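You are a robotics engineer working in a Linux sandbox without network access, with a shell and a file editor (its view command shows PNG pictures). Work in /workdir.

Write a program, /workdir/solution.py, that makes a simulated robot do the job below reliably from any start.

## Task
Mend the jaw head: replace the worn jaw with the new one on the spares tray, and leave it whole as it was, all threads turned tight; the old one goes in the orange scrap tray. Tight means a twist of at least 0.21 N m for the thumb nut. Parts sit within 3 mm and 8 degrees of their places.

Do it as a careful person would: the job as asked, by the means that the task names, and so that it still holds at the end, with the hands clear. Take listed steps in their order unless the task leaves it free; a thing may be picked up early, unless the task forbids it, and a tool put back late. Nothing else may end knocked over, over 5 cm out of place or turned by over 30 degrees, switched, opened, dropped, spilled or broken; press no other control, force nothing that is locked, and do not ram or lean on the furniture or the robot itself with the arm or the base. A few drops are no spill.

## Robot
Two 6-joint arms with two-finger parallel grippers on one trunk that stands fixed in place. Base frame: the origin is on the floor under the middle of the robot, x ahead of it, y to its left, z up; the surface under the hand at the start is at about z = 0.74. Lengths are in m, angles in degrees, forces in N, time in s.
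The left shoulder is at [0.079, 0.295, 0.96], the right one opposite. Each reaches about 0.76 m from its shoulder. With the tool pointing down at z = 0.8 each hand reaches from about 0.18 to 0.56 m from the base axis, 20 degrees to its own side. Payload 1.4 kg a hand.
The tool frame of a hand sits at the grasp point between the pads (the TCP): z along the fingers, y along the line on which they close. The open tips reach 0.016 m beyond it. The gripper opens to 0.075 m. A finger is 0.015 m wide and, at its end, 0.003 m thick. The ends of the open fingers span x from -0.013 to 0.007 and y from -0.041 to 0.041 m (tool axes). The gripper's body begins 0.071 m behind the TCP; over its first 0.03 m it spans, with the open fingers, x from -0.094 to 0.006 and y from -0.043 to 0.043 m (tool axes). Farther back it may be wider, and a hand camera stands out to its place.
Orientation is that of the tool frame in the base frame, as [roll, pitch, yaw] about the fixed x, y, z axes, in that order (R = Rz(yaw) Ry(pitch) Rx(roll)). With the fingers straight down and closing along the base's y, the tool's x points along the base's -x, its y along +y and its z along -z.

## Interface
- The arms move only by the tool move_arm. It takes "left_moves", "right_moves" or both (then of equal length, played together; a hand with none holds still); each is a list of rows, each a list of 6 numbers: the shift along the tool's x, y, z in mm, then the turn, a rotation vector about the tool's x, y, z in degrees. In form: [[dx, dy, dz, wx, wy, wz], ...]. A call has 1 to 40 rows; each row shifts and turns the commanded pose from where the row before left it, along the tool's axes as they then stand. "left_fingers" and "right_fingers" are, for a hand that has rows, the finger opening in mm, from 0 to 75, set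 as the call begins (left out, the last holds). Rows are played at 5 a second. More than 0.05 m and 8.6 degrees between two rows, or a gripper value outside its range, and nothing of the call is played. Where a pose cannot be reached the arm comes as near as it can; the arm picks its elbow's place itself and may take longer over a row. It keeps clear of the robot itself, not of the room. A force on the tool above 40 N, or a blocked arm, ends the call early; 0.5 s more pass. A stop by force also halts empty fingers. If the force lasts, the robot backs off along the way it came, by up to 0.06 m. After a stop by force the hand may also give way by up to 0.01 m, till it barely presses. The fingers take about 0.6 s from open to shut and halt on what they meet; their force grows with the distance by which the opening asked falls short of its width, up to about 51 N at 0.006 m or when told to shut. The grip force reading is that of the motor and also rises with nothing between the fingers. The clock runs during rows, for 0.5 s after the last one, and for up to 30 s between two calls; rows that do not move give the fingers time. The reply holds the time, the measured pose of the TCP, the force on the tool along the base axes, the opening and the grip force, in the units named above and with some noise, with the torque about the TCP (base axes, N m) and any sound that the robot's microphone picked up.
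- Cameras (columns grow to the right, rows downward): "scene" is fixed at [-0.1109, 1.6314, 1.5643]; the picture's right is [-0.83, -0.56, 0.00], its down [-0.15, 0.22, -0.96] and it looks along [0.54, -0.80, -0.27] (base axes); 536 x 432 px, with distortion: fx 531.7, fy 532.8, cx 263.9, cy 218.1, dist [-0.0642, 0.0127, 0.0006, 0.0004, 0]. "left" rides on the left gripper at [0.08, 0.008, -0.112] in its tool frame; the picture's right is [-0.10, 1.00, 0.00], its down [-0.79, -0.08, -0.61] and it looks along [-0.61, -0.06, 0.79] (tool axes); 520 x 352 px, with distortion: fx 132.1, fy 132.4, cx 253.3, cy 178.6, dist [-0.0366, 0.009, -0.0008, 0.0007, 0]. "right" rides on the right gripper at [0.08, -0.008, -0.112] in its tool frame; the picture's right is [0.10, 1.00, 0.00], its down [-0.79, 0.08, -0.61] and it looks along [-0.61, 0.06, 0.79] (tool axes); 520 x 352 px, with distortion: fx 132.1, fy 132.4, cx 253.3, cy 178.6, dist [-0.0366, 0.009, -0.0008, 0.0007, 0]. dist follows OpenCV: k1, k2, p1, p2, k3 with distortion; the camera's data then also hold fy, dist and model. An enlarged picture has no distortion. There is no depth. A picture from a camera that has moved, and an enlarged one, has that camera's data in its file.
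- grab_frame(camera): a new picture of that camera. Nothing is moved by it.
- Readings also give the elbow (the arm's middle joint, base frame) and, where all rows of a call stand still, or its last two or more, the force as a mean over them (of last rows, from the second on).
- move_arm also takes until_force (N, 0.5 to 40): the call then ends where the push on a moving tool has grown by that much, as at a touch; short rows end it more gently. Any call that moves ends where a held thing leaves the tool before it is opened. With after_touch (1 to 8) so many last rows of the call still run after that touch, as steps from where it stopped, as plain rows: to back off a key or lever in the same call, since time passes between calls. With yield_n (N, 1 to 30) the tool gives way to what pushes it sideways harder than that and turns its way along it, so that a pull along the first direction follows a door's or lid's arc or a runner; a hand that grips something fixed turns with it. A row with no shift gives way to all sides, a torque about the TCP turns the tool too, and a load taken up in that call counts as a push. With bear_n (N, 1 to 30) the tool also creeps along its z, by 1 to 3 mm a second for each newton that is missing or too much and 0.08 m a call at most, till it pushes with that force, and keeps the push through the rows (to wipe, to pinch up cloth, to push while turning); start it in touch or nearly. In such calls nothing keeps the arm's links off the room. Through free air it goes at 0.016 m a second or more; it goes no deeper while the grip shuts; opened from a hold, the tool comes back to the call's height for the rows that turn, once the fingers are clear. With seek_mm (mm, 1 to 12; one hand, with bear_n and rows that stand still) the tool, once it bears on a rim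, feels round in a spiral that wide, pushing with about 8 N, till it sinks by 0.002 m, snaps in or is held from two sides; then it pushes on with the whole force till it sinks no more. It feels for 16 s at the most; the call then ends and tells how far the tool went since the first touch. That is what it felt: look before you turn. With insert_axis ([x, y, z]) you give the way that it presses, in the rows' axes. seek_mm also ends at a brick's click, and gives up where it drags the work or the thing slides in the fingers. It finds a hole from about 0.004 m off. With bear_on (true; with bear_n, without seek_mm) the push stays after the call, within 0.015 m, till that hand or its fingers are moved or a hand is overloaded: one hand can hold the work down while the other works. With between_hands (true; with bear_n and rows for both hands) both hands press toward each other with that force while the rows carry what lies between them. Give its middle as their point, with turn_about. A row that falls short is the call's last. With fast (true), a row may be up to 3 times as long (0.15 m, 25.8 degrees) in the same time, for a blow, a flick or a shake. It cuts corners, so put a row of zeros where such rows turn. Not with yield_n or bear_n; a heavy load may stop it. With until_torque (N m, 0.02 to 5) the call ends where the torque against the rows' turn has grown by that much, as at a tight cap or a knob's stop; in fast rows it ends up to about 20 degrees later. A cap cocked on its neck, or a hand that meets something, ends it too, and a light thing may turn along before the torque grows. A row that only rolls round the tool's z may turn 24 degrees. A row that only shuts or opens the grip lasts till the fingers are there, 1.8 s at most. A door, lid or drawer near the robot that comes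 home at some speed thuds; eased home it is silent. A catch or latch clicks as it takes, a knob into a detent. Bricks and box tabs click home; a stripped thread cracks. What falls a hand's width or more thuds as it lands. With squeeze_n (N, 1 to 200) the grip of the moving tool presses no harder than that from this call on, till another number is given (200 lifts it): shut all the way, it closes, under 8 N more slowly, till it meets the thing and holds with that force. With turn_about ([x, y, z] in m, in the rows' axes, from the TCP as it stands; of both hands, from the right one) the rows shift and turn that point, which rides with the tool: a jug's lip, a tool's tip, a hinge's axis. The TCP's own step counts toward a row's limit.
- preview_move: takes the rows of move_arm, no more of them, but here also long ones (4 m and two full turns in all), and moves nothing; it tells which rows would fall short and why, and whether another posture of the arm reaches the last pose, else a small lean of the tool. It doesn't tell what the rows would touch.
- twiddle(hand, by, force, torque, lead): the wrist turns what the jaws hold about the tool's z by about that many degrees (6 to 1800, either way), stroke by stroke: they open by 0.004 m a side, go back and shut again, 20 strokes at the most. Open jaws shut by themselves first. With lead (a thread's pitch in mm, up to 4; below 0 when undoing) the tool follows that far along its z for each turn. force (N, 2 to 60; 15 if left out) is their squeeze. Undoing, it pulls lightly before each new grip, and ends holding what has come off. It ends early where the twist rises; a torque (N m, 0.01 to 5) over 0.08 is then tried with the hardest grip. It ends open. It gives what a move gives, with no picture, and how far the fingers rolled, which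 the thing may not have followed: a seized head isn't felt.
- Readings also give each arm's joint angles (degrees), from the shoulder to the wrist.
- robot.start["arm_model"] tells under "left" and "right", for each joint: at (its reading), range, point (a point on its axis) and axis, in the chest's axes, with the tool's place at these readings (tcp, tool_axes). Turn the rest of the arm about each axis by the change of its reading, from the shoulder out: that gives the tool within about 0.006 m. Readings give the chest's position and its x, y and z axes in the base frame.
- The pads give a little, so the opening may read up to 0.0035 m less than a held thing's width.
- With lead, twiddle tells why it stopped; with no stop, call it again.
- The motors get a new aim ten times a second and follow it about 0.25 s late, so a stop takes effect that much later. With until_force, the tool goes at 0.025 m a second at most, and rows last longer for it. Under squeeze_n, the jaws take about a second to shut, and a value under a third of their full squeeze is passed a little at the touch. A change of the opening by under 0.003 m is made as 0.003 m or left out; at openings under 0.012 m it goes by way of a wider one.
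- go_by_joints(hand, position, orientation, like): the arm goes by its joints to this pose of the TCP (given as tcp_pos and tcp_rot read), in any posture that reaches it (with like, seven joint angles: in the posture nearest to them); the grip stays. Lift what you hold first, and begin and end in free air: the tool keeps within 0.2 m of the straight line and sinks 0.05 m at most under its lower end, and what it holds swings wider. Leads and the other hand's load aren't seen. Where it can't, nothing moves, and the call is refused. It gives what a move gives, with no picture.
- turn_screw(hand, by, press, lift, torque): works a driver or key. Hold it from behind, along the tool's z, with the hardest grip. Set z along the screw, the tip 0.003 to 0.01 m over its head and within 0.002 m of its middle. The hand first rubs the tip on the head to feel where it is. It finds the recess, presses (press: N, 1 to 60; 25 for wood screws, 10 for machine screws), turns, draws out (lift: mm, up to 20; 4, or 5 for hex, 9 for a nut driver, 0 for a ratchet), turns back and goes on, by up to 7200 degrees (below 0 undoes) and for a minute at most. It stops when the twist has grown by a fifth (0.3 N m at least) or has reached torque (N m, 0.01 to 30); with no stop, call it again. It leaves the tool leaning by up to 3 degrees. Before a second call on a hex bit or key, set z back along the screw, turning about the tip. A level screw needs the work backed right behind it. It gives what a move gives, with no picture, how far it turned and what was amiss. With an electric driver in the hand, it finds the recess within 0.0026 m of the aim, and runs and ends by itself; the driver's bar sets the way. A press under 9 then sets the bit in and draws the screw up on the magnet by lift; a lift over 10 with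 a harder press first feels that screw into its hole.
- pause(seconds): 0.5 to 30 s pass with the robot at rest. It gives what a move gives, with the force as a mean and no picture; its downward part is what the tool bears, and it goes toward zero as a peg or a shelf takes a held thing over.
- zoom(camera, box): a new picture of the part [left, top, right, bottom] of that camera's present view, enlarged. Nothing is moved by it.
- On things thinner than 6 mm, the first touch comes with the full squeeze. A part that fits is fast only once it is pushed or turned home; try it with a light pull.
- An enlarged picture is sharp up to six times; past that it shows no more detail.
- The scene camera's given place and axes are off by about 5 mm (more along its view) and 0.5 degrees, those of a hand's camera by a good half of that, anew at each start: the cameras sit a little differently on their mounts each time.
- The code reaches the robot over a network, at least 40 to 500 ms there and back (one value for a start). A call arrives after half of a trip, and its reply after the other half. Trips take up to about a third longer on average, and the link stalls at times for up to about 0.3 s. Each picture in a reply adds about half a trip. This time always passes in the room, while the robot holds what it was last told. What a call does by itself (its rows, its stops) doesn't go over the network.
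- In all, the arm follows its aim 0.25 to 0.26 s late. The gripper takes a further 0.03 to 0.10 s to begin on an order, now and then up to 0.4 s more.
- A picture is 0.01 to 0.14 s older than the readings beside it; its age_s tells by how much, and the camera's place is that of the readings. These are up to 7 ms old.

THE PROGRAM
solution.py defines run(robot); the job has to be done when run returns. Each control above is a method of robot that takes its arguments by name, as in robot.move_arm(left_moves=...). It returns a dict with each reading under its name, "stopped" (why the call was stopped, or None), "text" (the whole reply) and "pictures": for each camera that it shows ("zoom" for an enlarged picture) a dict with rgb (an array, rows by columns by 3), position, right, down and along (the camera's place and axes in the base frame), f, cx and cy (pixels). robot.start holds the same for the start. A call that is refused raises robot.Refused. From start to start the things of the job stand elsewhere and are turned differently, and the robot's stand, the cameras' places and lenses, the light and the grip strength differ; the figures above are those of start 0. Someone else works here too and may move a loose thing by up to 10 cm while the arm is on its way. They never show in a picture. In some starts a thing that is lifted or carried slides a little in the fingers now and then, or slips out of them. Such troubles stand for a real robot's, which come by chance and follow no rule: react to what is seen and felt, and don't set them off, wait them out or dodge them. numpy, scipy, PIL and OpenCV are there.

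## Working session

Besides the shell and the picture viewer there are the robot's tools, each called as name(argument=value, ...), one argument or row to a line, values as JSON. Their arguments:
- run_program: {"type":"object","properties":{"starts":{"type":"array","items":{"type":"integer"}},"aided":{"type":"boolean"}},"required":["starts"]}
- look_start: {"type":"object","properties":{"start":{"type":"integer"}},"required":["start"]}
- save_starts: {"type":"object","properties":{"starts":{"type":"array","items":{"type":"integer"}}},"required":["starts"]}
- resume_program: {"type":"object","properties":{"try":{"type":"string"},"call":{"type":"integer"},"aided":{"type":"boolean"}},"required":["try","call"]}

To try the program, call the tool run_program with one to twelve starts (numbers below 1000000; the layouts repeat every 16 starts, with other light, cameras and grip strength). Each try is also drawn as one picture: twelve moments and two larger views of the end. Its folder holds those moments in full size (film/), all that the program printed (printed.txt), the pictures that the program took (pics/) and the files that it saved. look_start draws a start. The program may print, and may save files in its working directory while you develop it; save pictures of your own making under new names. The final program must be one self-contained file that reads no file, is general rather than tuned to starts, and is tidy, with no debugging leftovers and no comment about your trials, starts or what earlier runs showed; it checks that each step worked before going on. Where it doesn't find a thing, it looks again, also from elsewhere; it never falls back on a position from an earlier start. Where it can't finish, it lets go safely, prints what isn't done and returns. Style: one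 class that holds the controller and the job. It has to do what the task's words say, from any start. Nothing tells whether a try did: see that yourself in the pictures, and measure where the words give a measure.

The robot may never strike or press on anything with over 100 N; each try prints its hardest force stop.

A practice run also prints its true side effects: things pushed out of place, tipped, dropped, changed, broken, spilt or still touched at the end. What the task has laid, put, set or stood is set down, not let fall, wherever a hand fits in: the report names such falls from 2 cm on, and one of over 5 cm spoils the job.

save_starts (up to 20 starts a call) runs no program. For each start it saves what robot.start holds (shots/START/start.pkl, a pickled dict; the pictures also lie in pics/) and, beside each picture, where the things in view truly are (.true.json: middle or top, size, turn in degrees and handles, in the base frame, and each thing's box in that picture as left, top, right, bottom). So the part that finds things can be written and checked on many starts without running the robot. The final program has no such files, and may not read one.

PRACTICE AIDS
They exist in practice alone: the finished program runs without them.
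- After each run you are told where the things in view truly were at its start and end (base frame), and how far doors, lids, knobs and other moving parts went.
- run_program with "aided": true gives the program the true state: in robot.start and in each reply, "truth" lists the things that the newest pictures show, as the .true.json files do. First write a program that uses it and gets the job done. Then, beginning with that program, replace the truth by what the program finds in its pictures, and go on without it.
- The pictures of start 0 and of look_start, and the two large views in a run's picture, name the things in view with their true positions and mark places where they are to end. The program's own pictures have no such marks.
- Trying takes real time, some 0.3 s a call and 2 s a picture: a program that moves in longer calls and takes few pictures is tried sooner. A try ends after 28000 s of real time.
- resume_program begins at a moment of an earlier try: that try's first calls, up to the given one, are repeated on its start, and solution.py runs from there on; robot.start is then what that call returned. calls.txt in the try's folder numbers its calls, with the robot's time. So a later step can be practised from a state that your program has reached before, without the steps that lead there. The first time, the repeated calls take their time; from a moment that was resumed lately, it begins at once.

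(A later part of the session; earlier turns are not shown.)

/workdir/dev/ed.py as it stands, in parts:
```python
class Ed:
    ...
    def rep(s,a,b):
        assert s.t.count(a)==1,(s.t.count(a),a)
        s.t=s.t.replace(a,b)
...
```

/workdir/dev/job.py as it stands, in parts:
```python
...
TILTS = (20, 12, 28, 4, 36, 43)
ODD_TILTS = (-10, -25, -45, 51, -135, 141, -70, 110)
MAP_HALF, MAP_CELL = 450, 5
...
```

```bash
cd /workdir && sed -n 521,1093p dev/job.py | cut -c1-220 | head -c 29000
```

```text
    def tell_worn_jaw(self):
        """The worn jaw is the one whose top is much darker and less yellow than those of the others."""
        arm, dullness = self.worker, []
        self.call_up(arm)
        top = np.array([[x, y, 36.2] for x in (-11, -8, -5, -2, 10, 13) for y in (-6, -3, 0, 3, 6)], float)
        for stand in self.stands_over_jaws():
            self.travel(arm, stand, settle=True, fingers=75)
            pic = self.look_at_head(arm)
            if pic is None:
                continue
            shine = []
            for jaw in self.jaws:
                P = apply(inv(self.camera(arm)) @ jaw.seat, top)
                P = P[~hidden(P, np.zeros(3), self.blockers(arm, jaw))]
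                shine.append(np.median(sample(tones(pic), pixels(pic, P)[None])[0] @ [1, 0, 1.5]) if len(P) > 8 else np.nan)
            dullness.append(np.nanmedian(shine) - np.array(shine))
            mean = np.nan_to_num(np.nanmean(dullness, axis=0))
            self.log('darkness', dullness[-1])
            if len(dullness) > 1 and np.diff(np.sort(mean))[-1] > 0.2:
                self.worn = self.jaws[int(mean.argmax())]
                self.worn.name, self.worn.colour, self.new.seat = 'worn jaw', None, self.worn.seat
                return
        raise RuntimeError('the worn jaw could not be told from the others')

    # ------------------------------------------------------------ planning

    def things_but(self, part):
        return [t for t in (self.spares, self.scrap, *self.parts) if t is not part and t.pose is not None]

    def clear_of_trunk(self, arm, T):
        return apply(self.head, (T @ inv(arm.mount))[:3, 3])[0] > 205 and apply(self.head, T[:3, 3])[0] > 230

    def room(self, arm, part, pose, grasp):
        """Degrees left to the joints' limits at and above a grasp; far below 0 where the hand would touch something."""
        T = pose @ grasp
        roll = wrap(bearing(T) - self.azimuth(arm, T[:3, 3]))
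        if T[2, 2] > -0.64 or abs(T[2, 1]) > 0.55 or abs(roll) > 125 or self.span(arm, T[:3, 3]) > 680:
            return -90.0
        if (T @ inv(arm.mount))[2, 3] < 28 or apply(T, [-94, 0, -71])[2] < 8 or not self.clear_of_trunk(arm, T):
            return -90.0
        points = np.vstack([BASE['edges'][:, :3]] + [points_of(t, t.pose) for t in self.things_but(part)])
        hand = gripper_solids(width_in(part, grasp) + 18) + [CAMERA_HOUSING]
        if any(any_within(apply(inv(raised(T, z)), points), hand) for z in (0, 15, 30, 50)):
            return -90.0
        room = self.solve(arm, raised(T, -5))[1]
        return room if room < 0 else min(room, self.solve(arm, raised(T, max(40, TRAVEL_HEIGHT - T[2, 3])))[1])

    def ways(self, part, arms, odd=False):
        """The ways (arm, the tool's pose in the part's frame) of holding the part, the handiest first.

        The odd ones serve for a part that has fallen over or lies in a tight place."""
        up = part.pose[2, :3] if odd else np.zeros(3)
        pad = part.pad + up * max(0, 10 - part.pad @ up + (part.shape['edges'][:, :3] @ up).min())
        sides = [part.yaws, part.sides] if odd else [part.yaws]
        return [(arm, pointing(pad, yaw, tilt)) for yaws in sides for tilt in TILTS + ODD_TILTS * odd for yaw in yaws for arm in arms]

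    def taking(self, arm, part, grasp, least):
        """The grasp, if it has this much room where the part lies; a nut may be taken from any side."""
        def awkwardness(twin):
            T = part.pose @ twin
            return abs(wrap(bearing(T) - self.azimuth(arm, T[:3, 3]))) + 300 * abs(T[2, 1])

        twins = [frame(yaw=a) @ grasp for a in range(0, 360, 10 if part.kind == 'nut' else 360)]
        return next((twin for twin in sorted(twins, key=awkwardness) if self.room(arm, part, part.pose, twin) > least), None)

    def free_spots(self, part, cost, turns):
        """Poses on the bare table that keep clear of everything else, place by place in the order of their cost."""
        ticks = np.arange(-MAP_HALF, MAP_HALF + 1, MAP_CELL)
        grid = np.stack(np.broadcast_arrays(ticks[:, None], ticks[None, :], 0.0), -1)
        space = cv2.distanceTransform(np.pad(self.bare, 1).astype(np.uint8), cv2.DIST_L2, 5)[1:-1, 1:-1] * MAP_CELL + 12
        boxes = [(np.eye(4), HEAD_BOX)] + [(t.pose, t.box) for t in self.things_but(part)]
        space = np.min([space, *[box_distance(grid, *box) for box in boxes]], axis=0)
        usable = (space > 35) & (apply(self.head, grid)[..., 0] > 280)

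        def clear(pose, margin):
            cells = np.rint((points_of(part, pose)[::3, :2] + MAP_HALF) / MAP_CELL).astype(int)
            return space[tuple(np.clip(cells, 0, len(ticks) - 1).T)].min() > margin

        choices = [(cost(p) + extra, margin, p) for p in grid[::3, ::3][usable[::3, ::3]] for margin, extra in ((42, 0), (28, 70))]
        for _, margin, p in sorted(choices, key=lambda c: c[0]):
            poses = [frame(p) @ T for T in turns if clear(frame(p) @ T, margin)]
            if poses:
                yield poses

    def plan(self, part, goals, ways):
        """The next carry that brings the part nearer to one of the goals: arm, grasp, pose, and whether that is a goal."""
        for least in (12, 8, 4):
            ends = []
            for arm, grasp in ways:
                goal = next((g for g in goals if self.room(arm, part, g, grasp) > least), None)
                if goal is not None:
                    ends.append((arm, grasp))
                    taking = self.taking(arm, part, grasp, least) if lean(part.pose) < 45 else None
                    if taking is not None:
                        return arm, taking, goal, True
            for carry in self.relays(part, ends[0], least) if ends else ():
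                return *carry, False
        raise RuntimeError(f'there is no way to carry the {part.name}')

    def relays(self, part, end, least):
        """Carries (arm, grasp, pose) to the bare table after which the way end can take the part.

        A part that has fallen over is stood up by quarter turns about the line on which the fingers close."""
        def quarters(grasp):
            return round(lean(laid(part, grasp)) / 90)

        ways = sorted(self.ways(part, sorted(self.arms, key=lambda arm: arm is not self.active), odd=True), key=lambda w: quarters(w[1]))
        takings = ((arm, grasp, self.taking(arm, part, grasp, least)) for arm, grasp in ways)
        for arm, grasp, taking in islice((t for t in takings if t[2] is not None), 4):
            nexts = [w for w in ways if w[0] is arm and quarters(w[1]) == quarters(grasp) - 1] or [end]
            arms, down = (arm, nexts[0][0]), laid(part, grasp)
            spots = self.free_spots(part, lambda p: max(abs(self.span(a, p) - 340) for a in arms) + 0.1 * np.linalg.norm(p - part.pose[:3, 3]),
                                    [frame(yaw=a) @ down for a in range(0, 360, 10)])
            for poses in islice(spots, 40):
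                rooms = [self.room(arm, part, T, grasp) for T in poses]
                rooms = [room if room < least else min(room, max(self.room(a, part, levelled(T, part.middle), g) for a, g in nexts))
                         for room, T in zip(rooms, poses)]
                if max(rooms) > least:
                    yield arm, taking, poses[int(np.argmax(rooms))]

    def spot_aside(self, arm, part):
        """A free place for the held part, nearby and out of the other arm's way."""
        other, here, grasp = next(a for a in self.arms if a is not arm), self.place_of(part)[:3, 3] * [1, 1, 0], inv(arm.grip)
        down = laid(part, grasp)
        turns = [frame(yaw=bearing(self.tool(arm)) - bearing(down @ grasp) + a) @ down for a in sorted(range(-150, 181, 30), key=abs)]
        bulk = part.box[1, 1] / 60
        for poses in self.free_spots(part, lambda p: np.linalg.norm(p - here) + bulk * max(0, 600 - self.span(other, p)), turns):
            for pose in poses:
                if self.room(arm, part, pose, grasp) > 16:
                    return pose
        raise RuntimeError(f'there is no room to lay the {part.name} down')

    # ------------------------------------------------------------ handling parts

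    def close_on(self, arm, part, squeeze=200):
        """Shuts the fingers; tells whether they hold the part as they should."""
        grasp = inv(part.pose) @ self.tool(arm)
        self.set_fingers(arm, 0, 6, squeeze_n=squeeze)
        if abs(self.gap(arm) - width_in(part, grasp) + 0.4) > 2.0:
            self.state(arm, 'BAD GRIP')
            self.set_fingers(arm, width_in(part, grasp) + 14)
            return False
        if part.kind == 'nut':
            part.pose = part.pose @ frame(yaw=bearing(grasp))
        arm.held, arm.grip = part, inv(self.tool(arm)) @ part.pose
        return True

    def let_go(self, arm):
        part, part.pose = arm.held, self.place_of(arm.held)
        arm.held, arm.load = None, 0.0
        return part

    def sight(self, arm, part):
        return self.look_at_head(arm) is not None if part.seated else self.measure(arm, part)

    def take(self, arm, part, grasp):
        """Picks the part up; grasp is the tool's pose in the part's frame."""
        self.call_up(arm)
        goal = part.pose @ grasp
        self.travel(arm, raised(goal, max(30, 72 - goal[2, 3])), settle=True, fingers=width_in(part, grasp) + 18)
        for attempt in range(5):
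            if not self.sight(arm, part):
                raise RuntimeError('the head is not in view') if part.seated else self.lose(part, 'is not where it was')
            off = difference(self.tool(arm), part.pose @ grasp)
            if np.linalg.norm(off[:3]) < 1.0 + 0.5 * attempt and np.linalg.norm(off[3:]) < 2.0:
                break
            self.move(arm, part.pose @ grasp, settle=True, speed=12)
        self.state(arm, 'round')
        if not self.close_on(arm, part):
            raise RuntimeError(f'the fingers did not get hold of the {part.name}')
        start = self.tool(arm)
        arm.load, part.seated = part.weight, False
        self.move(arm, start, raised(start, part.entry + 10), speed=3)
        self.state(arm, 'lifted')

    def set_down(self, arm, pose):
        """Sets the held part down on whatever lies at the pose's height, and lifts the hand clear."""
        part = arm.held
        self.travel(arm, raised(pose, 25) @ inv(arm.grip), settle=True)
        self.measure(arm, part)
        goal = pose @ inv(arm.grip)
        self.move(arm, raised(goal, 8), raised(goal, -4), speed=4)
        arm.load = 0.0
        for depth in (8, 14, 20, 26):
            self.move(arm, raised(goal, -depth), speed=4)
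            self.state(arm, 'down')
            if self.lag(arm)[2] > 5:
                break
        if self.lag(arm)[2] <= 5 or self.place_of(part)[2, 3] > pose[2, 3] + 9:
            arm.load = part.weight
            for x, y in np.rint((points_of(part, pose)[:, :2] + MAP_HALF) / MAP_CELL).astype(int):
                self.bare[x - 2:x + 3, y - 2:y + 3] = False
            raise RuntimeError(f'the {part.name} does not come to stand there')
        self.release(arm)
        part.pose, part.dropped = levelled(part.pose, part.middle), False
        if lean(pose) > 2 or not self.measure(arm, part):
            part.lost = True
            self.find(part)

    def release(self, arm):
        self.move(arm, raised(self.tool(arm), -1))
        opening = self.gap(arm) + 16
        self.let_go(arm)
        self.set_fingers(arm, opening)
        self.move(arm, raised(self.aim(arm), 32), speed=8, settle=True)

    def pick_for(self, part, goals, ways):
        """Takes the part for its next carry toward one of the goals; gives the arm, the pose and whether that is a goal."""
        if part.lost:
            self.find(part)
        arm, grasp, pose, last = self.plan(part, goals, ways)
        self.log('plan', part.name, arm.side, bearing(grasp), tilt_of(grasp), twist(pose), last)
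        self.take(arm, part, grasp)
        return arm, pose, last

    def fetch(self, part, goals, ways):
        """Takes the part so that it can be carried to one of the goals, changing hands or grip on the table if need be."""
        for _ in range(7):
            arm, pose, last = self.pick_for(part, goals, ways)
            if last:
                return arm, pose
            self.set_down(arm, pose)
        raise RuntimeError(f'the {part.name} could not be brought within reach')

    def homing(self, part):
        """The goal of a part on the head, and the ways of holding it for that."""
        if part.kind != 'nut':
            return [part.seat], self.ways(part, [self.worker])
        out, tilt, half = self.stroke_plan(part)
        return [raised(part.seat, THREAD_LENGTH) @ frame(yaw=out + half)], [(self.worker, pointing(part.pad, 0, tilt))]

    def line_up(self, arm, pose):
        """Holds the part at the pose, by looking at it and at the head in turn."""
        part = arm.held
        for attempt in range(9):
            self.move(arm, pose @ inv(arm.grip), settle=True, speed=8)
            fix = arm.fix
            if self.look_at_head(arm) is None or not self.measure(arm, part):
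                continue
            if attempt:
                arm.sag = arm.sag - 0.5 * (arm.fix - fix)
            off = difference(part.pose, pose)
            self.log('line up', off)
            if np.linalg.norm(off[:2]) < 0.5 + 0.2 * attempt and abs(off[2]) < 2 and np.abs(off[3:]).max() < 0.6 + 0.2 * attempt:
                return
        raise RuntimeError(f'the {part.name} cannot be lined up')

    def press_home(self, arm, pose, depth):
        """Lowers the held part toward the pose and on beyond it, shaking it a little."""
        goal = pose @ inv(arm.grip)
        path = self.line(arm, [raised(goal, -depth)], speed=1.0)
        self.play(arm, [q + WIGGLE * 0.6 * (-1) ** k for k, q in enumerate(path + [path[-1]] * 4)] + [path[-1]] * 2)

    def hover(self, arm, pose):
        self.travel(arm, pose @ inv(arm.grip), settle=True)
        self.look_at_head(arm)
        self.measure(arm, arm.held)

    def sits(self, arm, part, give=None):
        """Whether a look shows the part in its seat."""
        if self.look_at_head(arm) is None or not self.measure(arm, part, give):
            return False
        off = difference(part.pose, part.seat)
        self.log('sits', off)
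        return np.linalg.norm(off[:2]) < 2.2 and off[2] < 2.4 and np.linalg.norm(off[3:]) < 3.5

    def put_in(self, part):
        """Puts a loose part into its seat on the head."""
        arm, _ = self.fetch(part, *self.homing(part))
        self.hover(arm, raised(part.seat, part.entry + 16))
        for _ in range(6):
            self.line_up(arm, raised(part.seat, part.entry + 4))
            self.press_home(arm, part.seat, 10)
            self.state(arm, 'pressed')
            if self.sits(arm, part):
                break
        else:
            raise RuntimeError(f'the {part.name} does not go into its seat')
        arm.load = 0.0
        self.release(arm)
        if not self.sits(arm, part, (3, 3, 3, 3, 3, 3)):
            raise RuntimeError(f'the {part.name} does not stay in its seat')
        part.seated, part.pose = True, part.seat

    def lies_on_head(self, part):
        if part.lost:
            self.find(part)
        points = points_of(part, part.pose)
        return points[:, 2].min() > 8 and box_distance(points * [1, 1, 0], np.eye(4), HEAD_BOX).min() == 0

    def take_off(self, part):
        """Lifts a part off the head and lays it on the table."""
        if not self.lies_on_head(part):
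            return
        if part.kind == 'nut' and part.seated:
            arm, aside = self.unscrew(part), True
        else:
            arm, pose, aside = self.pick_for(part, *self.homing(part))
        self.set_down(arm, self.spot_aside(arm, part) if aside else pose)

    # ------------------------------------------------------------ the thumb nuts

    def stroke_plan(self, nut):
        """The middle yaw, the tilt and half the swing of the widest strokes that the arm has room for."""
        arm = self.worker
        out = self.azimuth(arm, nut.seat[:3, 3])

        def room(tilt, half):
            return min(self.solve(arm, nut.seat @ pointing([0, 0, z], out + a, tilt))[1] for a in (-half, 0, half) for z in (5, 55))

        return out, *next((s for s in STROKES if room(*s) > 13), max(STROKES, key=lambda s: room(*s)))

    def arc(self, nut, start, end, rise=0.0):
        """Tool poses round the nut on its stud; a full stroke goes between -1 and 1, anticlockwise upward."""
        out, tilt, half = nut.strokes
        point = [*nut.seat[:2, 3], nut.pose[2, 3] + 11.5 + rise]
        return [pointing(point, out + half * s, tilt) for s in np.linspace(start, end, int(abs(end - start) * half / 7) + 1)]

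    def reach_for(self, nut, at):
        arm = self.worker
        self.call_up(arm)
        nut.strokes = self.stroke_plan(nut)
        self.log('strokes', nut.strokes)
        self.travel(arm, *self.arc(nut, at, at, 28), settle=True, fingers=NUT_OPENING)
        self.look_at_head(arm)

    def grip_nut(self, nut, start, end, look, squeeze):
        """Swings the open fingers round the nut and shuts them on it; a look measures how high it stands."""
        arm = self.worker
        self.move(arm, *self.arc(nut, start, end), settle=look)
        for _ in range(4):
            lag = self.lag(arm)
            if not look and (abs(lag[2]) > 2.5 or np.linalg.norm(lag[:2]) > 3):
                self.state(arm, 'LAG')
                self.move(arm, *self.arc(nut, end, end), settle=True)
                look = True
            if look:
                nut.pose = frame([*nut.seat[:2, 3], nut.pose[2, 3]])
                self.look_at_head(arm)
                if not self.measure(arm, nut, (.3, .3, 4, .01, .01, .01)):
                    raise self.lose(nut, 'is not seen on its stud')
                self.move(arm, *self.arc(nut, end, end))
            if abs(self.lag(arm)[2]) < 3.5 and self.close_on(arm, nut, squeeze):
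                return
            self.move(arm, *self.arc(nut, end, end), settle=True)
            look = True
        raise RuntimeError(f'the fingers do not get hold of the {nut.name}')

    def free_nut(self, nut, height):
        """Opens the fingers and leaves the nut on its thread at this height."""
        self.let_go(self.worker)
        nut.pose = frame([*nut.seat[:2, 3], max(height, nut.seat[2, 3])])
        self.set_fingers(self.worker, NUT_OPENING, 2)

    def comes_away(self, nut, at):
        """Pulls at the held nut; if the thread holds it, the pull is eased again."""
        arm = self.worker
        self.move(arm, *self.arc(nut, at, at, 32), speed=8)
        self.state(arm, 'pulled')
        if self.place_of(nut)[2, 3] > nut.pose[2, 3] + 13:
            return True
        self.move(arm, *self.arc(nut, at, at), speed=8)
        return False

    def unscrew(self, nut):
        """Turns the nut off its stud under a light pull, and ends holding it."""
        arm = self.worker
        self.reach_for(nut, -1)
        for stroke in range(60):
            self.grip_nut(nut, 1 if stroke else -1, -1, stroke % 4 == 0, 200)
            height = nut.pose[2, 3]
            self.move(arm, *self.arc(nut, -1, 1, 15), speed=8)
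            self.state(arm, 'turned')
            if self.place_of(nut)[2, 3] > height + 4 or height > nut.seat[2, 3] + 6:
                if self.comes_away(nut, 1):
                    arm.load, nut.seated = nut.weight, False
                    return arm
            else:
                self.move(arm, *self.arc(nut, 1, 1))
            self.free_nut(nut, height + PITCH * nut.strokes[2] / 180)
        raise RuntimeError(f'the {nut.name} does not come off')

    def start_thread(self, nut):
        """Sets the nut on its stud and turns it under a light push until the thread holds it."""
        arm, rest = self.fetch(nut, *self.homing(nut))
        _, _, half = nut.strokes = self.stroke_plan(nut)
        self.hover(arm, raised(rest, 20))
        for _ in range(6):
            self.line_up(arm, raised(rest, 8.5))
            self.press_home(arm, rest, 10)
            self.state(arm, 'pressed')
            if self.look_at_head(arm) is None or not self.measure(arm, nut) or nut.pose[2, 3] > rest[2, 3] + 2.5:
                continue
            self.move(arm, *[raised(rest @ frame(yaw=-a), -8) @ inv(arm.grip) for a in np.linspace(0, 2 * half, int(half / 3.5) + 1)])
            self.state(arm, 'first turn')
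            nut.pose = rest
            if not self.comes_away(nut, -1):
                nut.seated = True
                self.free_nut(nut, rest[2, 3])
                return
        raise RuntimeError(f'the {nut.name} does not catch the thread')

    def runs_free(self, nut, look):
        """One full stroke down the thread, unless the nut is all but down; tells whether it ran without resisting."""
        self.grip_nut(nut, -1, 1, look, 30)
        height = nut.pose[2, 3]
        free = height > nut.seat[2, 3] + 0.5 and self.move(self.worker, *self.arc(nut, 1, -1), until_torque=0.15)
        self.state(self.worker, 'turned')
        self.free_nut(nut, height - free * PITCH * nut.strokes[2] / 180)
        return free

    def tighten(self, nut):
        """Turns the nut on in small steps with the hardest grip; gives the greatest twist beyond the wrist's own friction."""
        arm, half = self.worker, nut.strokes[2]
        steps = np.arange(0.6, -1, -3 / half)
        self.move(arm, *self.arc(nut, 1, 1))
        idle = []
        for s in steps[:5]:
            self.move(arm, *self.arc(nut, s, s) * 3)
            idle.append(self.torque(arm))
        self.grip_nut(nut, steps[4], steps[0], True, 200)
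        height, twists = nut.pose[2, 3], []
        for s in steps[1:]:
            self.move(arm, *self.arc(nut, s, s) * 3)
            twists.append(self.torque(arm) - np.mean(idle))
            if len(twists) > 1 and np.mean(twists[-2:]) > TWIST_AIMED:
                break
        self.log('tighten', nut.name, 'height', height, 'idle', np.array(idle), 'twists', np.array(twists))
        self.free_nut(nut, height)
        return np.convolve(twists, [0.5, 0.5], 'valid').max()

    def screw_on(self, nut):
        """Turns the nut down and tight; one that sticks or spins high up on the stud is taken off again."""
        if nut.lost:
            self.find(nut)
        if nut.seated:
            self.reach_for(nut, -1)
        else:
            self.start_thread(nut)
        heights, tight = [], False
        while not tight and (len(heights) < 12 or heights[-1] < heights[-12] - 0.8):
            tight = not self.runs_free(nut, len(heights) % 4 == 0) and self.tighten(nut) > TIGHT + 0.06
            heights.append(nut.pose[2, 3])
        if heights[-1] > nut.seat[2, 3] + 2:
            self.unscrew(nut)
            raise RuntimeError(f'the {nut.name} does not run down its thread')
        self.move(self.worker, raised(self.aim(self.worker), 28), speed=8)
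        if not tight:
            raise RuntimeError(f'the {nut.name} does not come tight')

    # ------------------------------------------------------------ the job

    def scrap_places(self):
        """Poses for a jaw on the scrap tray's floor, the middle first."""
        middle = self.scrap.pose[:3, 3]
        out = self.azimuth(min(self.arms, key=lambda arm: self.span(arm, middle)), middle)
        shifts = sorted(lattice(1.5, 1) * [32, 22, 0], key=np.linalg.norm)
        return [frame(apply(self.scrap.pose, d + [0, 0, TRAY_FLOOR]), out + a + b) for d in shifts for a in (0, 25, -25) for b in (0, 180)]

    def into_scrap_tray(self, arm, pose):
        """Sets the held jaw down in the tray, after a look from above that the tray is still there."""
        self.travel(arm, raised(pose, 75) @ inv(arm.grip))
        pic, camera = self.wide(arm), self.camera(arm)
        orange, seen, grid = plan_view(pic, camera, colours(pic)['orange'], self.scrap.pose[:2, 3], 90, 4, TRAY_FLOOR)
        seen &= box_distance(grid, self.scrap.pose, self.scrap.box * [0.88, 0.85, 1]) < 0.1
        seen[seen] = ~hidden(apply(inv(camera), grid[seen]), np.zeros(3), self.blockers(arm), -2)
        self.log('tray share', orange[seen].mean(), seen.sum())
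        self.show('tray', pic, inv(camera) @ self.scrap.pose, self.scrap.shape, [])
        if seen.sum() < 100 or orange[seen].mean() < 0.85:
            raise RuntimeError('the scrap tray is not where it was')
        self.set_down(arm, pose)

    def lift_out_worn(self):
        if self.lies_on_head(self.worn):
            arm, pose, last = self.pick_for(self.worn, self.scrap_places(), self.ways(self.worn, self.arms))
            (self.into_scrap_tray if last else self.set_down)(arm, pose)

    def check_jaws(self):
        """Looks whether each jaw sits in its pocket, and puts in again one that does not."""
        arm = self.worker
        self.call_up(arm)
        unchecked = [jaw for jaw in (*self.jaws, self.new) if jaw is not self.worn]
        for stand in self.stands_over_jaws():
            if any(jaw.seated for jaw in unchecked):
                self.travel(arm, stand, settle=True, fingers=75)
                unchecked = [jaw for jaw in unchecked if not (jaw.seated and self.sits(arm, jaw, (3, 3, 3, 3, 3, 3)))]
                for jaw in (*self.jaws, self.new):
                    jaw.pose = jaw.seat if jaw.seated else jaw.pose
        for jaw in unchecked:
            self.lose(jaw, 'is out of its pocket')
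            self.put_in(jaw)

    def scrap_worn(self):
        worn, tray = self.worn, self.scrap
        for _ in range(3):
            self.find_tray(tray)
            if worn.lost:
                self.find(worn)
            if box_distance(apply(worn.pose, worn.middle), tray.pose, tray.box * [0.85, 0.8, 1]) == 0 and not worn.dropped:
                return
            self.into_scrap_tray(*self.fetch(worn, self.scrap_places(), self.ways(worn, self.arms)))
        raise RuntimeError('the worn jaw is not in the scrap tray')

    def regroup(self):
        """Brings the working hand into the clear, empty."""
        arm = self.active
        if arm is None:
            return
        if arm.held is not None and arm.held.seated:
            self.free_nut(arm.held, arm.held.pose[2, 3])
        start = self.tool(arm)
        self.move(arm, raised(start, max(0, TRAVEL_HEIGHT - start[2, 3])), speed=8, settle=True)
        if arm.held is not None:
            self.set_down(arm, self.spot_aside(arm, arm.held))

    def steps(self):
        return [('find the head and the trays', self.survey),
                ('find the new jaw', self.find_new_jaw),
                *[(f'take {nut.name} off', partial(self.take_off, nut)) for nut in self.nuts],
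                ('take the funnel bridge off', partial(self.take_off, self.bridge)),
                ('take the cam ring off', partial(self.take_off, self.ring)),
                ('tell which jaw is worn', self.tell_worn_jaw),
                ('take the worn jaw out', self.lift_out_worn),
                ('put the new jaw in', partial(self.put_in, self.new)),
                ('check that all jaws sit in their pockets', self.check_jaws),
                ('put the cam ring back', partial(self.put_in, self.ring)),
                ('put the funnel bridge back', partial(self.put_in, self.bridge)),
                *[(f'screw {nut.name} on', partial(self.screw_on, nut)) for nut in self.nuts],
                (f'check that {self.nuts[0].name} is still tight', partial(self.screw_on, self.nuts[0])),
                ('put the worn jaw in the scrap tray', self.scrap_worn),
                ('draw the hands clear', lambda: self.park(self.active))]

    def carry_out(self, step):
        """Tries a step several times, each time from a clear hand; gives the last trouble if it never worked."""
        trouble = None
        for _ in range(5):
            try:
                if trouble:
                    self.regroup()
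                step()
                return None
            except (RuntimeError, self.robot.Refused) as error:
                trouble = str(error)
                self.log('TROUBLE', trouble)
        return trouble

    def run(self, first=0):
        steps = self.steps()
        for k, (name, step) in list(enumerate(steps))[first:]:
            self.log('STEP', k, name)
            trouble = self.carry_out(step)
            if trouble:
                self.carry_out(self.regroup)
                print(f'Stopped: {trouble}. Not done: ' + '; '.join(name for name, _ in steps[k:]) + '.')
                return
            self.checkpoint(str(k + 1))
        print('The jaw head is mended.')

    def log(self, *a):
        pass

    def show(self, *a):
        pass

    def state(self, *a):
        pass

    def noted(self, *a):
        pass

    def checkpoint(self, *a):
        pass
```

```bash
cd /workdir && cat dev/dbg.py dev/build.py dev/full.py dev/ed.py dev/fallsim.py dev/plansim.py dev/dig.sh dev/seg.sh dev/tools.py
```

```text
import base64, pickle, sys, time, traceback, zlib
from PIL import Image
np.set_printoptions(precision=2, suppress=True, linewidth=200)
class Counted:
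    def __init__(s, robot, n=0): s._r = robot; s.n = n; s.truth = {}
    def __getattr__(s, k):
        a = getattr(s._r, k)
        if callable(a) and k != 'Refused':
            def f(**kw):
                s.n += 1; r = a(**kw)
                if r.get('truth'): s.truth = r['truth']
                return r
            return f
        return a
class Dbg(JawHeadJob):
    n = 0; keep = True
    def __init__(self, robot, blob=None):
        if blob is None:
            super().__init__(Counted(robot))
        else:
            n, d = pickle.loads(zlib.decompress(base64.b64decode(blob)))
            self.__dict__.update(d); self.robot = Counted(robot, n)
            for p in self.parts:
                p.__dict__.update(KINDS[p.kind]); p.box = box_of(p.shape); p.__dict__.setdefault('dropped', False)
                if p is self.worn: p.colour = None
            for t in (self.spares, self.scrap): t.shape = self.make_tray('', '', *(2 * t.box[1, :2]), t.box[1, 2]).shape
        self.t0 = time.time()
    def checkpoint(self, tag):
        saved = [(a.lens, a.finger_shots) for a in self.arms]
        for a in self.arms:
            a.lens = {k: (np.zeros_like(v) if k == 'rgb' else v) for k, v in a.lens.items() if k not in ('tones', 'colours', 'truth')}; a.finger_shots = []
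        d = {k: v for k, v in self.__dict__.items() if k != 'robot'}
        for p in self.parts: p.shape = None
        d['reading'] = {k: v for k, v in self.reading.items() if k not in ('pictures', 'truth')}
        open('ck_%s.txt' % tag.replace(' ', '_'), 'w').write('%d %s' % (self.robot.n, base64.b64encode(zlib.compress(pickle.dumps((self.robot.n, d)))).decode()))
        for a, s in zip(self.arms, saved): a.lens, a.finger_shots = s
        for p in self.parts: p.shape = KINDS[p.kind]['shape']
        self.log('CHECKPOINT', tag, 'call', self.robot.n, 'real', int(time.time() - self.t0))
    def log(self, *a):
        with open('log.txt', 'a') as f:
            print('%6.1f' % self.reading['clock'], *[round(float(x), 2) if isinstance(x, (float, np.floating)) else x for x in a], file=f)
    def show(self, tag, pic, T, s, blockers=()):
        img = pic['rgb'].copy(); E = seen_edges(pic, T, s, blockers)
        if len(E):
            uv, nn, P = project_edges(pic, T, E); pull, c = edge_pull(pic, uv, nn, 1.0)
            for (u, v), ok in zip(uv, (c > .3) & (abs(pull) < 1.2)): img[int(v + .5), int(u + .5)] = (0, 255, 0) if ok else (255, 0, 255)
        Dbg.n += 1; name = 'd%03d_%s' % (Dbg.n, tag.replace(' ', '_'))
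        Image.fromarray(img).save(name + '.jpg', quality=88)
        if Dbg.keep:
            pickle.dump(dict(pic={k: (v if k != 'rgb' else cv2.imencode('.png', v)[1]) for k, v in pic.items() if k not in ('tones', 'colours')}, T=T, blockers=[b.astype(np.float32) for b in blockers],
                             cams={a.side: self.camera(a) for a in self.arms}, mounts={a.side: a.mount for a in self.arms}, truth=self.robot.truth), open(name + '.pkl', 'wb'))
        self.log('   pic', name)
    def state(self, arm, tag=''):
        r = self.reading; h = arm.side
        self.log(tag, 'tool', self.tool(arm)[:3, 3], 'lag', difference(self.tool(arm), self.aim(arm)), 'F', r[h + '_ft_force'], 'T', r[h + '_ft_torque'], 'gap', self.gap(arm), r[h + '_finger_force'], *self.extra())
    def extra(self):
        return [l for l in self.reading['text'].split('\n') if not l.startswith(('clock', 'left_', 'right_', 'chest', 'head pan', 'left joints allow', 'right joints allow', 'stops so far'))]
    def noted(self, arm):
        if self.extra(): self.state(arm, 'NOTE')
def guarded(f):
    def run(robot):
        try: f(robot)
        except Exception: print(traceback.format_exc()[-900:])
    return run
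import sys,re
def body(f): return re.sub(r'^from (vis|parts|job) import \*\n','',open('/workdir/dev/'+f).read(),flags=re.M)
blob='None'; first=0
if len(sys.argv)>2:
    n,b=open(sys.argv[2]).read().split(); blob=repr(b); print('resume at call',n)
    m=re.search(r'ck_(\d+)\.txt',sys.argv[2]); first=int(m.group(1)) if m else 0
src=body('vis.py')+body('parts.py')+body('job.py')+'\n'+body('dbg.py')+'\nBLOB = '+blob+'\nFIRST = %d\n'%first+open(sys.argv[1]).read()
open('/workdir/solution.py','w').write(src); compile(src,'solution.py','exec')
@guarded
def run(robot):
    Dbg(robot, BLOB).run(FIRST)
class Ed:
    def __init__(s,f): s.f='/workdir/dev/'+f; s.t=open(s.f).read()
    def rep(s,a,b):
        assert s.t.count(a)==1,(s.t.count(a),a)
        s.t=s.t.replace(a,b)
    def between(s,a,b,new):
        i=s.t.index(a); k=s.t.index(b,i); s.t=s.t[:i]+new+s.t[k:]
    def __enter__(s): return s
    def __exit__(s,e,*a):
        if e is None: open(s.f,'w').write(s.t)
import sys; sys.path.insert(0,'/workdir/dev')
from plansim import *
rng=np.random.default_rng(int(sys.argv[2])); 
for trial in range(int(sys.argv[3])):
    j=restore(sys.argv[1]); kind=rng.choice(['nut','nut','jaw','jaw','bridge'])
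    if kind=='nut' and rng.random()<.5: part=j.nuts[0]; part.seated=False
    else:
        strip(j,True); part={'nut':j.nuts[1],'jaw':j.new,'bridge':j.bridge}[kind]; j.worn.pose=raised(j.scrap.pose,4)
    L=lies(part); k=rng.integers(1,len(L))
    while True:
        p=np.r_[rng.uniform(-260,60),rng.uniform(-260,260),0]; T=frame(p,rng.uniform(0,360))@L[k][0]; P=points_of(part,T)
        if apply(j.head,p)[0]>230 and min(box_distance(P,*b).min() for b in [(np.eye(4),HEAD_BOX*[.7,.85,1])]+[(t.pose,t.box) for t in j.things_but(part) if not getattr(t,'seated',0)])>2: break
    part.pose=T; t=time.time()
    try: r=fetch(j,part,*j.homing(part),quiet=len(sys.argv)<5)
    except RuntimeError as e: r='FAIL %s lean %d at %s'%(e,lean(part.pose),part.pose[:2,3].round())
    print(kind,k,p[:2].round(),'base',apply(j.head,p)[:2].round(),'relays',r,'t',round(time.time()-t,1),flush=True)
"""offline check of the planner on a checkpoint before step 2"""
import sys,os; sys.path.insert(0,'/workdir/dev'); os.chdir('/tmp')
from tools import *
import job, base64, zlib, time
exec(open('/workdir/dev/dbg.py').read())
def restore(ck):
    j=Dbg(None,open('/workdir/'+ck).read().split()[1]); j.log=lambda *a:None; return j
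def carry(j,part,goals,ways,quiet=False):
    t=time.time(); arm,grasp,pose,last=j.plan(part,goals,ways)
    if not quiet: print(' ',part.name,arm.side,'yaw',round(bearing(grasp)),'tilt',round(tilt_of(grasp)),'world',round(tilt_of(part.pose@grasp)),'to',twist(pose)[[0,1,5]].round(),'lean',round(lean(pose)),'base',apply(j.head,pose[:3,3])[:2].round(),last,'room',round(j.room(arm,part,part.pose,grasp)),'t',round(time.time()-t,1))
    return arm,grasp,pose,last
def fetch(j,part,goals,ways,quiet=False):
    for k in range(7):
        arm,grasp,pose,last=carry(j,part,goals,ways,quiet); j.active=arm
        if last: return k
        part.pose=resting(part,levelled(pose,part.middle)); part.pose[:2,3]+=apply(pose,part.middle)[:2]
    raise RuntimeError('loop')
def strip(j,quiet=False):
    W=j.worker; j.worn=j.jaws[2]; j.new.seat=j.worn.seat
    for part in (*j.nuts,j.bridge,j.ring):
        if part.kind=='nut':
            out_,tilt,half=j.stroke_plan(part); part.pose=frame(part.pose[:3,3],out_+half); grasp=pointing([0,0,11.5],0,tilt)
        else: _,grasp,_,_=carry(j,part,*j.homing(part),quiet)
        W.grip=inv(grasp); W.held=part; j.tool=lambda a:part.pose@grasp; part.seated=False; t=time.time(); part.pose=j.spot_aside(W,part); W.held=None
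        if not quiet: print('   aside',part.name,twist(part.pose)[[0,1,5]].round(),'base',apply(j.head,part.pose[:3,3])[:2].round(),round(time.time()-t,1))
def sim(ck, out):
    j=restore(ck); strip(j)
    _,_,j.worn.pose,_=carry(j,j.worn,j.scrap_places(),j.ways(j.worn,j.arms)); j.worn.seated=False
    fetch(j,j.new,*j.homing(j.new))
    img=Image.fromarray(cv2.resize((j.bare[::-1,::-1]*120).astype(np.uint8),None,fx=3,fy=3,interpolation=cv2.INTER_NEAREST)).convert('RGB'); dr=ImageDraw.Draw(img)
    px=lambda P:[((450-y)*.6,(450-x)*.6) for x,y,*_ in P]
    dr.point(px(BASE['edges'][:,:3]),fill='red')
    for p in j.things_but(None): dr.point(px(points_of(p,p.pose)),fill='cyan')
    dr.line(px(apply(inv(j.head),[[130,-500,0],[130,500,0]])),fill='red')
    for a in j.arms: (u,v),=px([apply(inv(j.head),a.points[0])]); dr.ellipse([u-5,v-5,u+5,v+5],fill='red')
    out.append(img); j.new.pose=j.new.seat
    for part in (j.ring,j.bridge,*j.nuts): fetch(j,part,*j.homing(part)); part.pose=part.seat
    fetch(j,j.worn,j.scrap_places(),j.ways(j.worn,j.arms))
if __name__=='__main__':
    out=[]
    for ck in sys.argv[1:]:
        print('==',ck)
        try: sim(ck,out)
        except RuntimeError as e: print('FAIL',e)
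    sheet(out,4)
#!/bin/bash
for r in "$@"; do echo "== $r"; grep -E "STEP|TROUBLE|NOTE|BAD|tighten|found|darkness|sits" $r/log.txt | sed -E 's/tool \[[^]]*\] lag \[[^]]*\]//; s/ +/ /g' | cut -c1-${W:-200}; done
#!/bin/bash
# seg.sh run t0 t1
awk -v a=$2 -v b=$3 '$1>=a && $1<=b' $1/log.txt | sed -E 's/ +/ /g; s/\[ /[/g' | awk '/ pic d/{printf " <%s>",substr($3,1,4); next} {printf "\n%s",substr($0,1,'${W:-175}')}'; echo
import pickle, sys
sys.path.insert(0,'/workdir/dev')
from job import *
from PIL import Image, ImageDraw
np.set_printoptions(precision=2, suppress=True, linewidth=200)
def load(f):
    d=pickle.load(open(f,'rb')); d['pic']['rgb']=cv2.imdecode(d['pic']['rgb'],1); return d
def plan(d,z,half,cell=0.2,mid=(0,0),yaw=0,gamma=0.6,T=None):
    cam=inv(frame(yaw=yaw))@inv(d['T'] if T is None else T)
    img,seen,grid=plan_view(d['pic'],cam,d['pic']['rgb'],mid,half,cell,z)
    img=(255*(img/255)**gamma*seen[...,None]).astype(np.uint8)   # rows = x, cols = y
    im=Image.fromarray(np.ascontiguousarray(img.transpose(1,0,2)[::-1])); dr=ImageDraw.Draw(im,'RGBA'); n=im.size[0]
    for v in range(-200,201,5):
        u=(v-mid[0]+half)/cell; w=n-1-(v-mid[1]+half)/cell; a=110 if v%10==0 else 40
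        dr.line([(u,0),(u,n)],fill=(0,255,255,a)); dr.line([(0,w),(n,w)],fill=(0,255,255,a))
        if v%10==0: dr.text((u+2,2),str(v),fill=(255,255,0,255)); dr.text((2,w),str(v),fill=(255,255,0,255))
    return im
def overlay(pic,T,s,blockers=(),scale=2,gamma=0.7):
    img=cv2.resize((255*(pic['rgb']/255.)**gamma).astype(np.uint8),None,fx=scale,fy=scale,interpolation=cv2.INTER_CUBIC); E=seen_edges(pic,T,s,blockers)
    if len(E):
        uv,nn,P=project_edges(pic,T,E); pull,c=edge_pull(pic,uv,nn,1.0)
        for (u,v),ok in zip(uv,(c>.3)&(abs(pull)<1.2)): cv2.circle(img,(int((u+.5)*scale),int((v+.5)*scale)),1,(0,255,0) if ok else (255,0,255),-1)
    return Image.fromarray(img)
def sheet(ims,cols,out='/tmp/s.png'):
    w=max(i.size[0] for i in ims); h=max(i.size[1] for i in ims); S=Image.new('RGB',(w*cols,h*((len(ims)+cols-1)//cols)))
    for k,i in enumerate(ims): S.paste(i,((k%cols)*w,(k//cols)*h))
    S.save(out)
```

```bash
cd /workdir && python3 - <<'E'
import sys; sys.path.insert(0,'dev')
from ed import Ed
with Ed('job.py') as e:
    e.rep("ODD_TILTS = (-10, -25, -45, 51, -135, 141, -70, 110)","ODD_TILTS = (-10, -25, -45, 51, -135, 141, -70, 110, -60, 120, -85, 95, -100, 80, -115, 65)")
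E
(timeout 500 python3 dev/fallsim.py runs/013_start1/ck_2.txt 1 14 > /tmp/f1.txt 2>&1 &
timeout 500 python3 dev/fallsim.py runs/013_start3/ck_2.txt 2 14 > /tmp/f2.txt 2>&1; wait); sleep 5; cat /tmp/f1.txt /tmp/f2.txt
```

```text
jaw 3 [  44. -185.] base [575. -42.] relays FAIL there is no way to carry the new jaw lean 90 at [  27. -179.] t 0.4
nut 1 [-251.  132.] base [269. 265.] relays 3 t 0.7
bridge 1 [-217.  -50.] base [309.  84.] relays 1 t 0.2
nut 1 [-170.   -8.] base [354. 128.] relays 3 t 0.7
jaw 3 [-209.  244.] base [307. 379.] relays 2 t 0.6
bridge 1 [-223.   64.] base [299. 198.] relays 1 t 0.5
nut 2 [-247.   15.] base [276. 148.] relays 1 t 0.2
nut 1 [-41. 149.] base [478. 290.] relays 2 t 0.4
jaw 4 [-199. -218.] base [333. -83.] relays 1 t 0.2
jaw 4 [-258.   76.] base [264. 209.] relays 1 t 0.2
jaw 4 [-170. -148.] base [359. -12.] relays 2 t 0.4
bridge 1 [-252.   90.] base [269. 223.] relays 2 t 0.5
bridge 1 [-181.  140.] base [338. 275.] relays 1 t 0.1
bridge 1 [-240.  169.] base [279. 303.] relays 1 t 0.1
bridge 1 [-242. -117.] base [ 276. -120.] relays 1 t 0.2
nut 1 [-122.   88.] base [506. -60.] relays 2 t 0.5
nut 2 [-109.  101.] base [524. -60.] relays 2 t 0.6
bridge 1 [-227. -155.] base [ 261. -159.] relays 1 t 0.3
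jaw 3 [-95.  49.] base [ 498. -107.] relays 2 t 0.3
nut 1 [-64. 171.] base [606. -42.] relays 2 t 0.5
nut 2 [ -93. -148.] base [ 361. -248.] relays 2 t 0.6
jaw 1 [-71. 138.] base [578. -60.] relays 2 t 0.5
nut 1 [-202.   54.] base [425. -27.] relays 2 t 0.5
nut 1 [-228.  -26.] base [351. -66.] relays 2 t 0.5
jaw 3 [  49. -142.] base [ 465. -343.] relays 2 t 0.4
bridge 1 [-247. -106.] base [ 281. -110.] relays 1 t 0.3
jaw 2 [-256. -106.] base [ 274. -103.] relays 1 t 0.3
jaw 3 [-117.  -94.] base [ 381. -192.] relays 2 t 0.5
```

```bash
cd /workdir && python3 dev/build.py dev/full.py
```

```text
(no output)
```

run_program(
  starts=[0,1,2,4,5,7],
  aided=true,
)

```text
start 0: the program ran to its end; ended at 1897 s after 779 calls; force stops 0; side effects: none; picture: runs/014_start0/film.png
truly, at the start (base frame, m): jaw middle [0.504, 0.201, 0.781], turned 135.0 degrees; jaw middle [0.466, -0.165, 0.765], turned -14.0 degrees; cam ring middle [0.508, 0.18, 0.812], turned -90.0 degrees; funnel bridge middle [0.525, 0.18, 0.82], turned -90.0 degrees; thumb nut middle [0.525, 0.25, 0.82], turned -90.0 degrees; thumb nut middle [0.525, 0.11, 0.82], turned -90.0 degrees; orange scrap tray top [0.64, -0.12, 0.744], turned -90.0 degrees; spares tray middle [0.47, -0.166, 0.748], turned -104.0 degrees
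truly, at the end (base frame, m): jaw middle [0.546, 0.159, 0.781], turned -45.0 degrees; jaw middle [0.504, 0.202, 0.781], turned 135.0 degrees; jaw middle [0.504, 0.159, 0.781], turned -136.0 degrees; cam ring middle [0.508, 0.18, 0.812], turned -90.0 degrees; funnel bridge middle [0.526, 0.18, 0.82], turned -90.0 degrees; thumb nut middle [0.525, 0.25, 0.82], turned 5.0 degrees; thumb nut middle [0.525, 0.11, 0.82], turned 174.0 degrees; worn jaw middle [0.645, -0.126, 0.765], turned -163.0 degrees; orange scrap tray top [0.64, -0.12, 0.744], turned -90.0 degrees; spares tray middle [0.47, -0.166, 0.748], turned -104.0 degrees
The jaw head is mended.

start 1: the program ran to its end; ended at 1453 s after 588 calls; force stops 0; side effects: none; picture: runs/014_start1/film.png
truly, at the start (base frame, m): jaw middle [0.504, 0.151, 0.781], turned 135.0 degrees; jaw middle [0.41, -0.182, 0.765], turned 36.0 degrees; cam ring middle [0.508, 0.13, 0.812], turned -90.0 degrees; funnel bridge middle [0.525, 0.13, 0.82], turned -90.0 degrees; thumb nut middle [0.525, 0.2, 0.82], turned -90.0 degrees; thumb nut middle [0.525, 0.06, 0.82], turned -90.0 degrees; worn jaw middle [0.504, 0.109, 0.781], turned -135.0 degrees; orange scrap tray top [0.64, -0.17, 0.744], turned -90.0 degrees; spares tray middle [0.413, -0.18, 0.748], turned -54.0 degrees
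truly, at the end (base frame, m): jaw middle [0.546, 0.108, 0.781], turned -45.0 degrees; jaw middle [0.546, 0.151, 0.781], turned 45.0 degrees; jaw middle [0.504, 0.151, 0.781], turned 135.0 degrees; jaw middle [0.504, 0.108, 0.781], turned -136.0 degrees; cam ring middle [0.508, 0.129, 0.812], turned -90.0 degrees; funnel bridge middle [0.526, 0.129, 0.82], turned -90.0 degrees; thumb nut middle [0.527, 0.308, 0.747], turned -44.0 degrees; thumb nut middle [0.483, -0.052, 0.747], turned -15.0 degrees; worn jaw middle [0.526, -0.257, 0.761], turned 134.0 degrees; orange scrap tray top [0.64, -0.17, 0.744], turned -90.0 degrees; spares tray middle [0.413, -0.18, 0.748], turned -54.0 degrees; scrap tray middle [0.64, -0.17, 0.755], turned -90.0 degrees; leaflet middle [0.731, 0.171, 0.873], turned -83.0 degrees
Stopped: the left arm does not reach far enough. Not done: screw thumb nut 1 on; screw thumb nut 2 on; check that thumb nut 1 is still tight; put the worn jaw in the scrap tray; draw the hands clear.

start 2: the program ran to its end; ended at 2220 s after 909 calls; force stops 0; side effects: none; picture: runs/014_start2/film.png
truly, at the start (base frame, m): jaw middle [0.504, 0.151, 0.781], turned 135.0 degrees; jaw middle [0.489, -0.11, 0.765], turned -17.0 degrees; cam ring middle [0.508, 0.13, 0.812], turned -90.0 degrees; funnel bridge middle [0.525, 0.13, 0.82], turned -90.0 degrees; thumb nut middle [0.525, 0.2, 0.82], turned -90.0 degrees; thumb nut middle [0.525, 0.06, 0.82], turned -90.0 degrees; worn jaw middle [0.504, 0.109, 0.781], turned -135.0 degrees; orange scrap tray top [0.64, -0.17, 0.744], turned -90.0 degrees; spares tray middle [0.493, -0.111, 0.748], turned -107.0 degrees
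truly, at the end (base frame, m): jaw middle [0.546, 0.109, 0.781], turned -45.0 degrees; jaw middle [0.546, 0.151, 0.781], turned 45.0 degrees; jaw middle [0.504, 0.151, 0.781], turned 135.0 degrees; jaw middle [0.504, 0.109, 0.781], turned -136.0 degrees; cam ring middle [0.508, 0.13, 0.812], turned -90.0 degrees; funnel bridge middle [0.526, 0.129, 0.82], turned -90.0 degrees; thumb nut middle [0.525, 0.2, 0.82], turned 10.0 degrees; thumb nut middle [0.525, 0.06, 0.82], turned 72.0 degrees; worn jaw middle [0.636, -0.167, 0.765], turned -166.0 degrees; orange scrap tray top [0.64, -0.17, 0.744], turned -90.0 degrees; spares tray middle [0.493, -0.111, 0.748], turned -107.0 degrees
The jaw head is mended.

start 4: the program ran to its end; ended at 1950 s after 746 calls; force stops 0; side effects: none; picture: runs/014_start4/film.png
truly, at the start (base frame, m): jaw middle [0.504, 0.251, 0.781], turned 135.0 degrees; jaw middle [0.477, -0.076, 0.765], turned -21.0 degrees; cam ring middle [0.508, 0.23, 0.812], turned -90.0 degrees; funnel bridge middle [0.525, 0.23, 0.82], turned -90.0 degrees; thumb nut middle [0.525, 0.3, 0.82], turned -90.0 degrees; thumb nut middle [0.525, 0.16, 0.82], turned -90.0 degrees; worn jaw middle [0.504, 0.209, 0.781], turned -135.0 degrees; orange scrap tray top [0.64, -0.07, 0.744], turned -90.0 degrees; spares tray middle [0.481, -0.077, 0.748], turned -111.0 degrees; scrap tray middle [0.64, -0.07, 0.755], turned -90.0 degrees
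truly, at the end (base frame, m): jaw middle [0.546, 0.209, 0.781], turned -45.0 degrees; jaw middle [0.546, 0.251, 0.781], turned 45.0 degrees; jaw middle [0.504, 0.251, 0.781], turned 135.0 degrees; jaw middle [0.504, 0.209, 0.781], turned -136.0 degrees; cam ring middle [0.508, 0.23, 0.812], turned -90.0 degrees; funnel bridge middle [0.526, 0.23, 0.82], turned -90.0 degrees; thumb nut middle [0.525, 0.3, 0.82], turned 5.0 degrees; thumb nut middle [0.525, 0.16, 0.82], turned -21.0 degrees; worn jaw middle [0.525, 0.05, 0.761], turned -157.0 degrees; orange scrap tray top [0.64, -0.07, 0.744], turned -90.0 degrees; spares tray middle [0.481, -0.077, 0.748], turned -111.0 degrees; scrap tray middle [0.64, -0.07, 0.755], turned -90.0 degrees; leaflet middle [0.776, 0.268, 0.873], turned -81.0 degrees
Stopped: the scrap tray is not where it was. Not done: put the worn jaw in the scrap tray; draw the hands clear.

start 5: the program ran to its end; ended at 2338 s after 990 calls; force stops 0; side effects: none; picture: runs/014_start5/film.png
truly, at the start (base frame, m): jaw middle [0.504, 0.151, 0.781], turned 135.0 degrees; jaw middle [0.483, -0.087, 0.765], turned 15.0 degrees; cam ring middle [0.508, 0.13, 0.812], turned -90.0 degrees; funnel bridge middle [0.525, 0.13, 0.82], turned -90.0 degrees; thumb nut middle [0.525, 0.2, 0.82], turned -90.0 degrees; thumb nut middle [0.525, 0.06, 0.82], turned -90.0 degrees; worn jaw middle [0.504, 0.109, 0.781], turned -135.0 degrees; spares tray middle [0.487, -0.086, 0.748], turned -75.0 degrees
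truly, at the end (base frame, m): jaw middle [0.546, 0.109, 0.781], turned -45.0 degrees; jaw middle [0.547, 0.151, 0.781], turned 45.0 degrees; jaw middle [0.504, 0.151, 0.781], turned 135.0 degrees; jaw middle [0.504, 0.109, 0.781], turned -135.0 degrees; cam ring middle [0.509, 0.13, 0.812], turned -90.0 degrees; funnel bridge middle [0.526, 0.129, 0.82], turned -90.0 degrees; thumb nut middle [0.525, 0.2, 0.82], turned -43.0 degrees; thumb nut middle [0.525, 0.06, 0.82], turned 41.0 degrees; worn jaw middle [0.506, -0.242, 0.761], turned -168.0 degrees; orange scrap tray top [0.64, -0.17, 0.744], turned -90.0 degrees; scrap tray middle [0.64, -0.17, 0.755], turned -90.0 degrees; spares tray middle [0.487, -0.086, 0.748], turned -75.0 degrees
Stopped: the scrap tray is not where it was. Not done: put the worn jaw in the scrap tray; draw the hands clear.

start 7: the program ran to its end; ended at 2260 s after 959 calls; force stops 0; side effects: none; picture: runs/014_start7/film.png
truly, at the start (base frame, m): jaw middle [0.504, 0.201, 0.781], turned 135.0 degrees; jaw middle [0.462, -0.107, 0.765], turned 16.0 degrees; cam ring middle [0.508, 0.18, 0.812], turned -90.0 degrees; funnel bridge middle [0.525, 0.18, 0.82], turned -90.0 degrees; thumb nut middle [0.525, 0.25, 0.82], turned -90.0 degrees; thumb nut middle [0.525, 0.11, 0.82], turned -90.0 degrees; worn jaw middle [0.504, 0.159, 0.781], turned -135.0 degrees; orange scrap tray top [0.64, -0.12, 0.744], turned -90.0 degrees; spares tray middle [0.465, -0.106, 0.748], turned -74.0 degrees
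truly, at the end (base frame, m): jaw middle [0.546, 0.159, 0.781], turned -45.0 degrees; jaw middle [0.546, 0.201, 0.781], turned 45.0 degrees; jaw middle [0.504, 0.201, 0.781], turned 135.0 degrees; jaw middle [0.504, 0.159, 0.781], turned -136.0 degrees; cam ring middle [0.508, 0.18, 0.812], turned -90.0 degrees; funnel bridge middle [0.525, 0.179, 0.82], turned -90.0 degrees; thumb nut middle [0.525, 0.25, 0.82], turned 7.0 degrees; thumb nut middle [0.525, 0.11, 0.82], turned 150.0 degrees; worn jaw middle [0.524, -0.223, 0.761], turned -161.0 degrees; orange scrap tray top [0.64, -0.12, 0.744], turned -90.0 degrees; spares tray middle [0.466, -0.106, 0.748], turned -74.0 degrees; scrap tray middle [0.64, -0.12, 0.755], turned -90.0 degrees
Stopped: the scrap tray is not where it was. Not done: put the worn jaw in the scrap tray; draw the hands clear.
```

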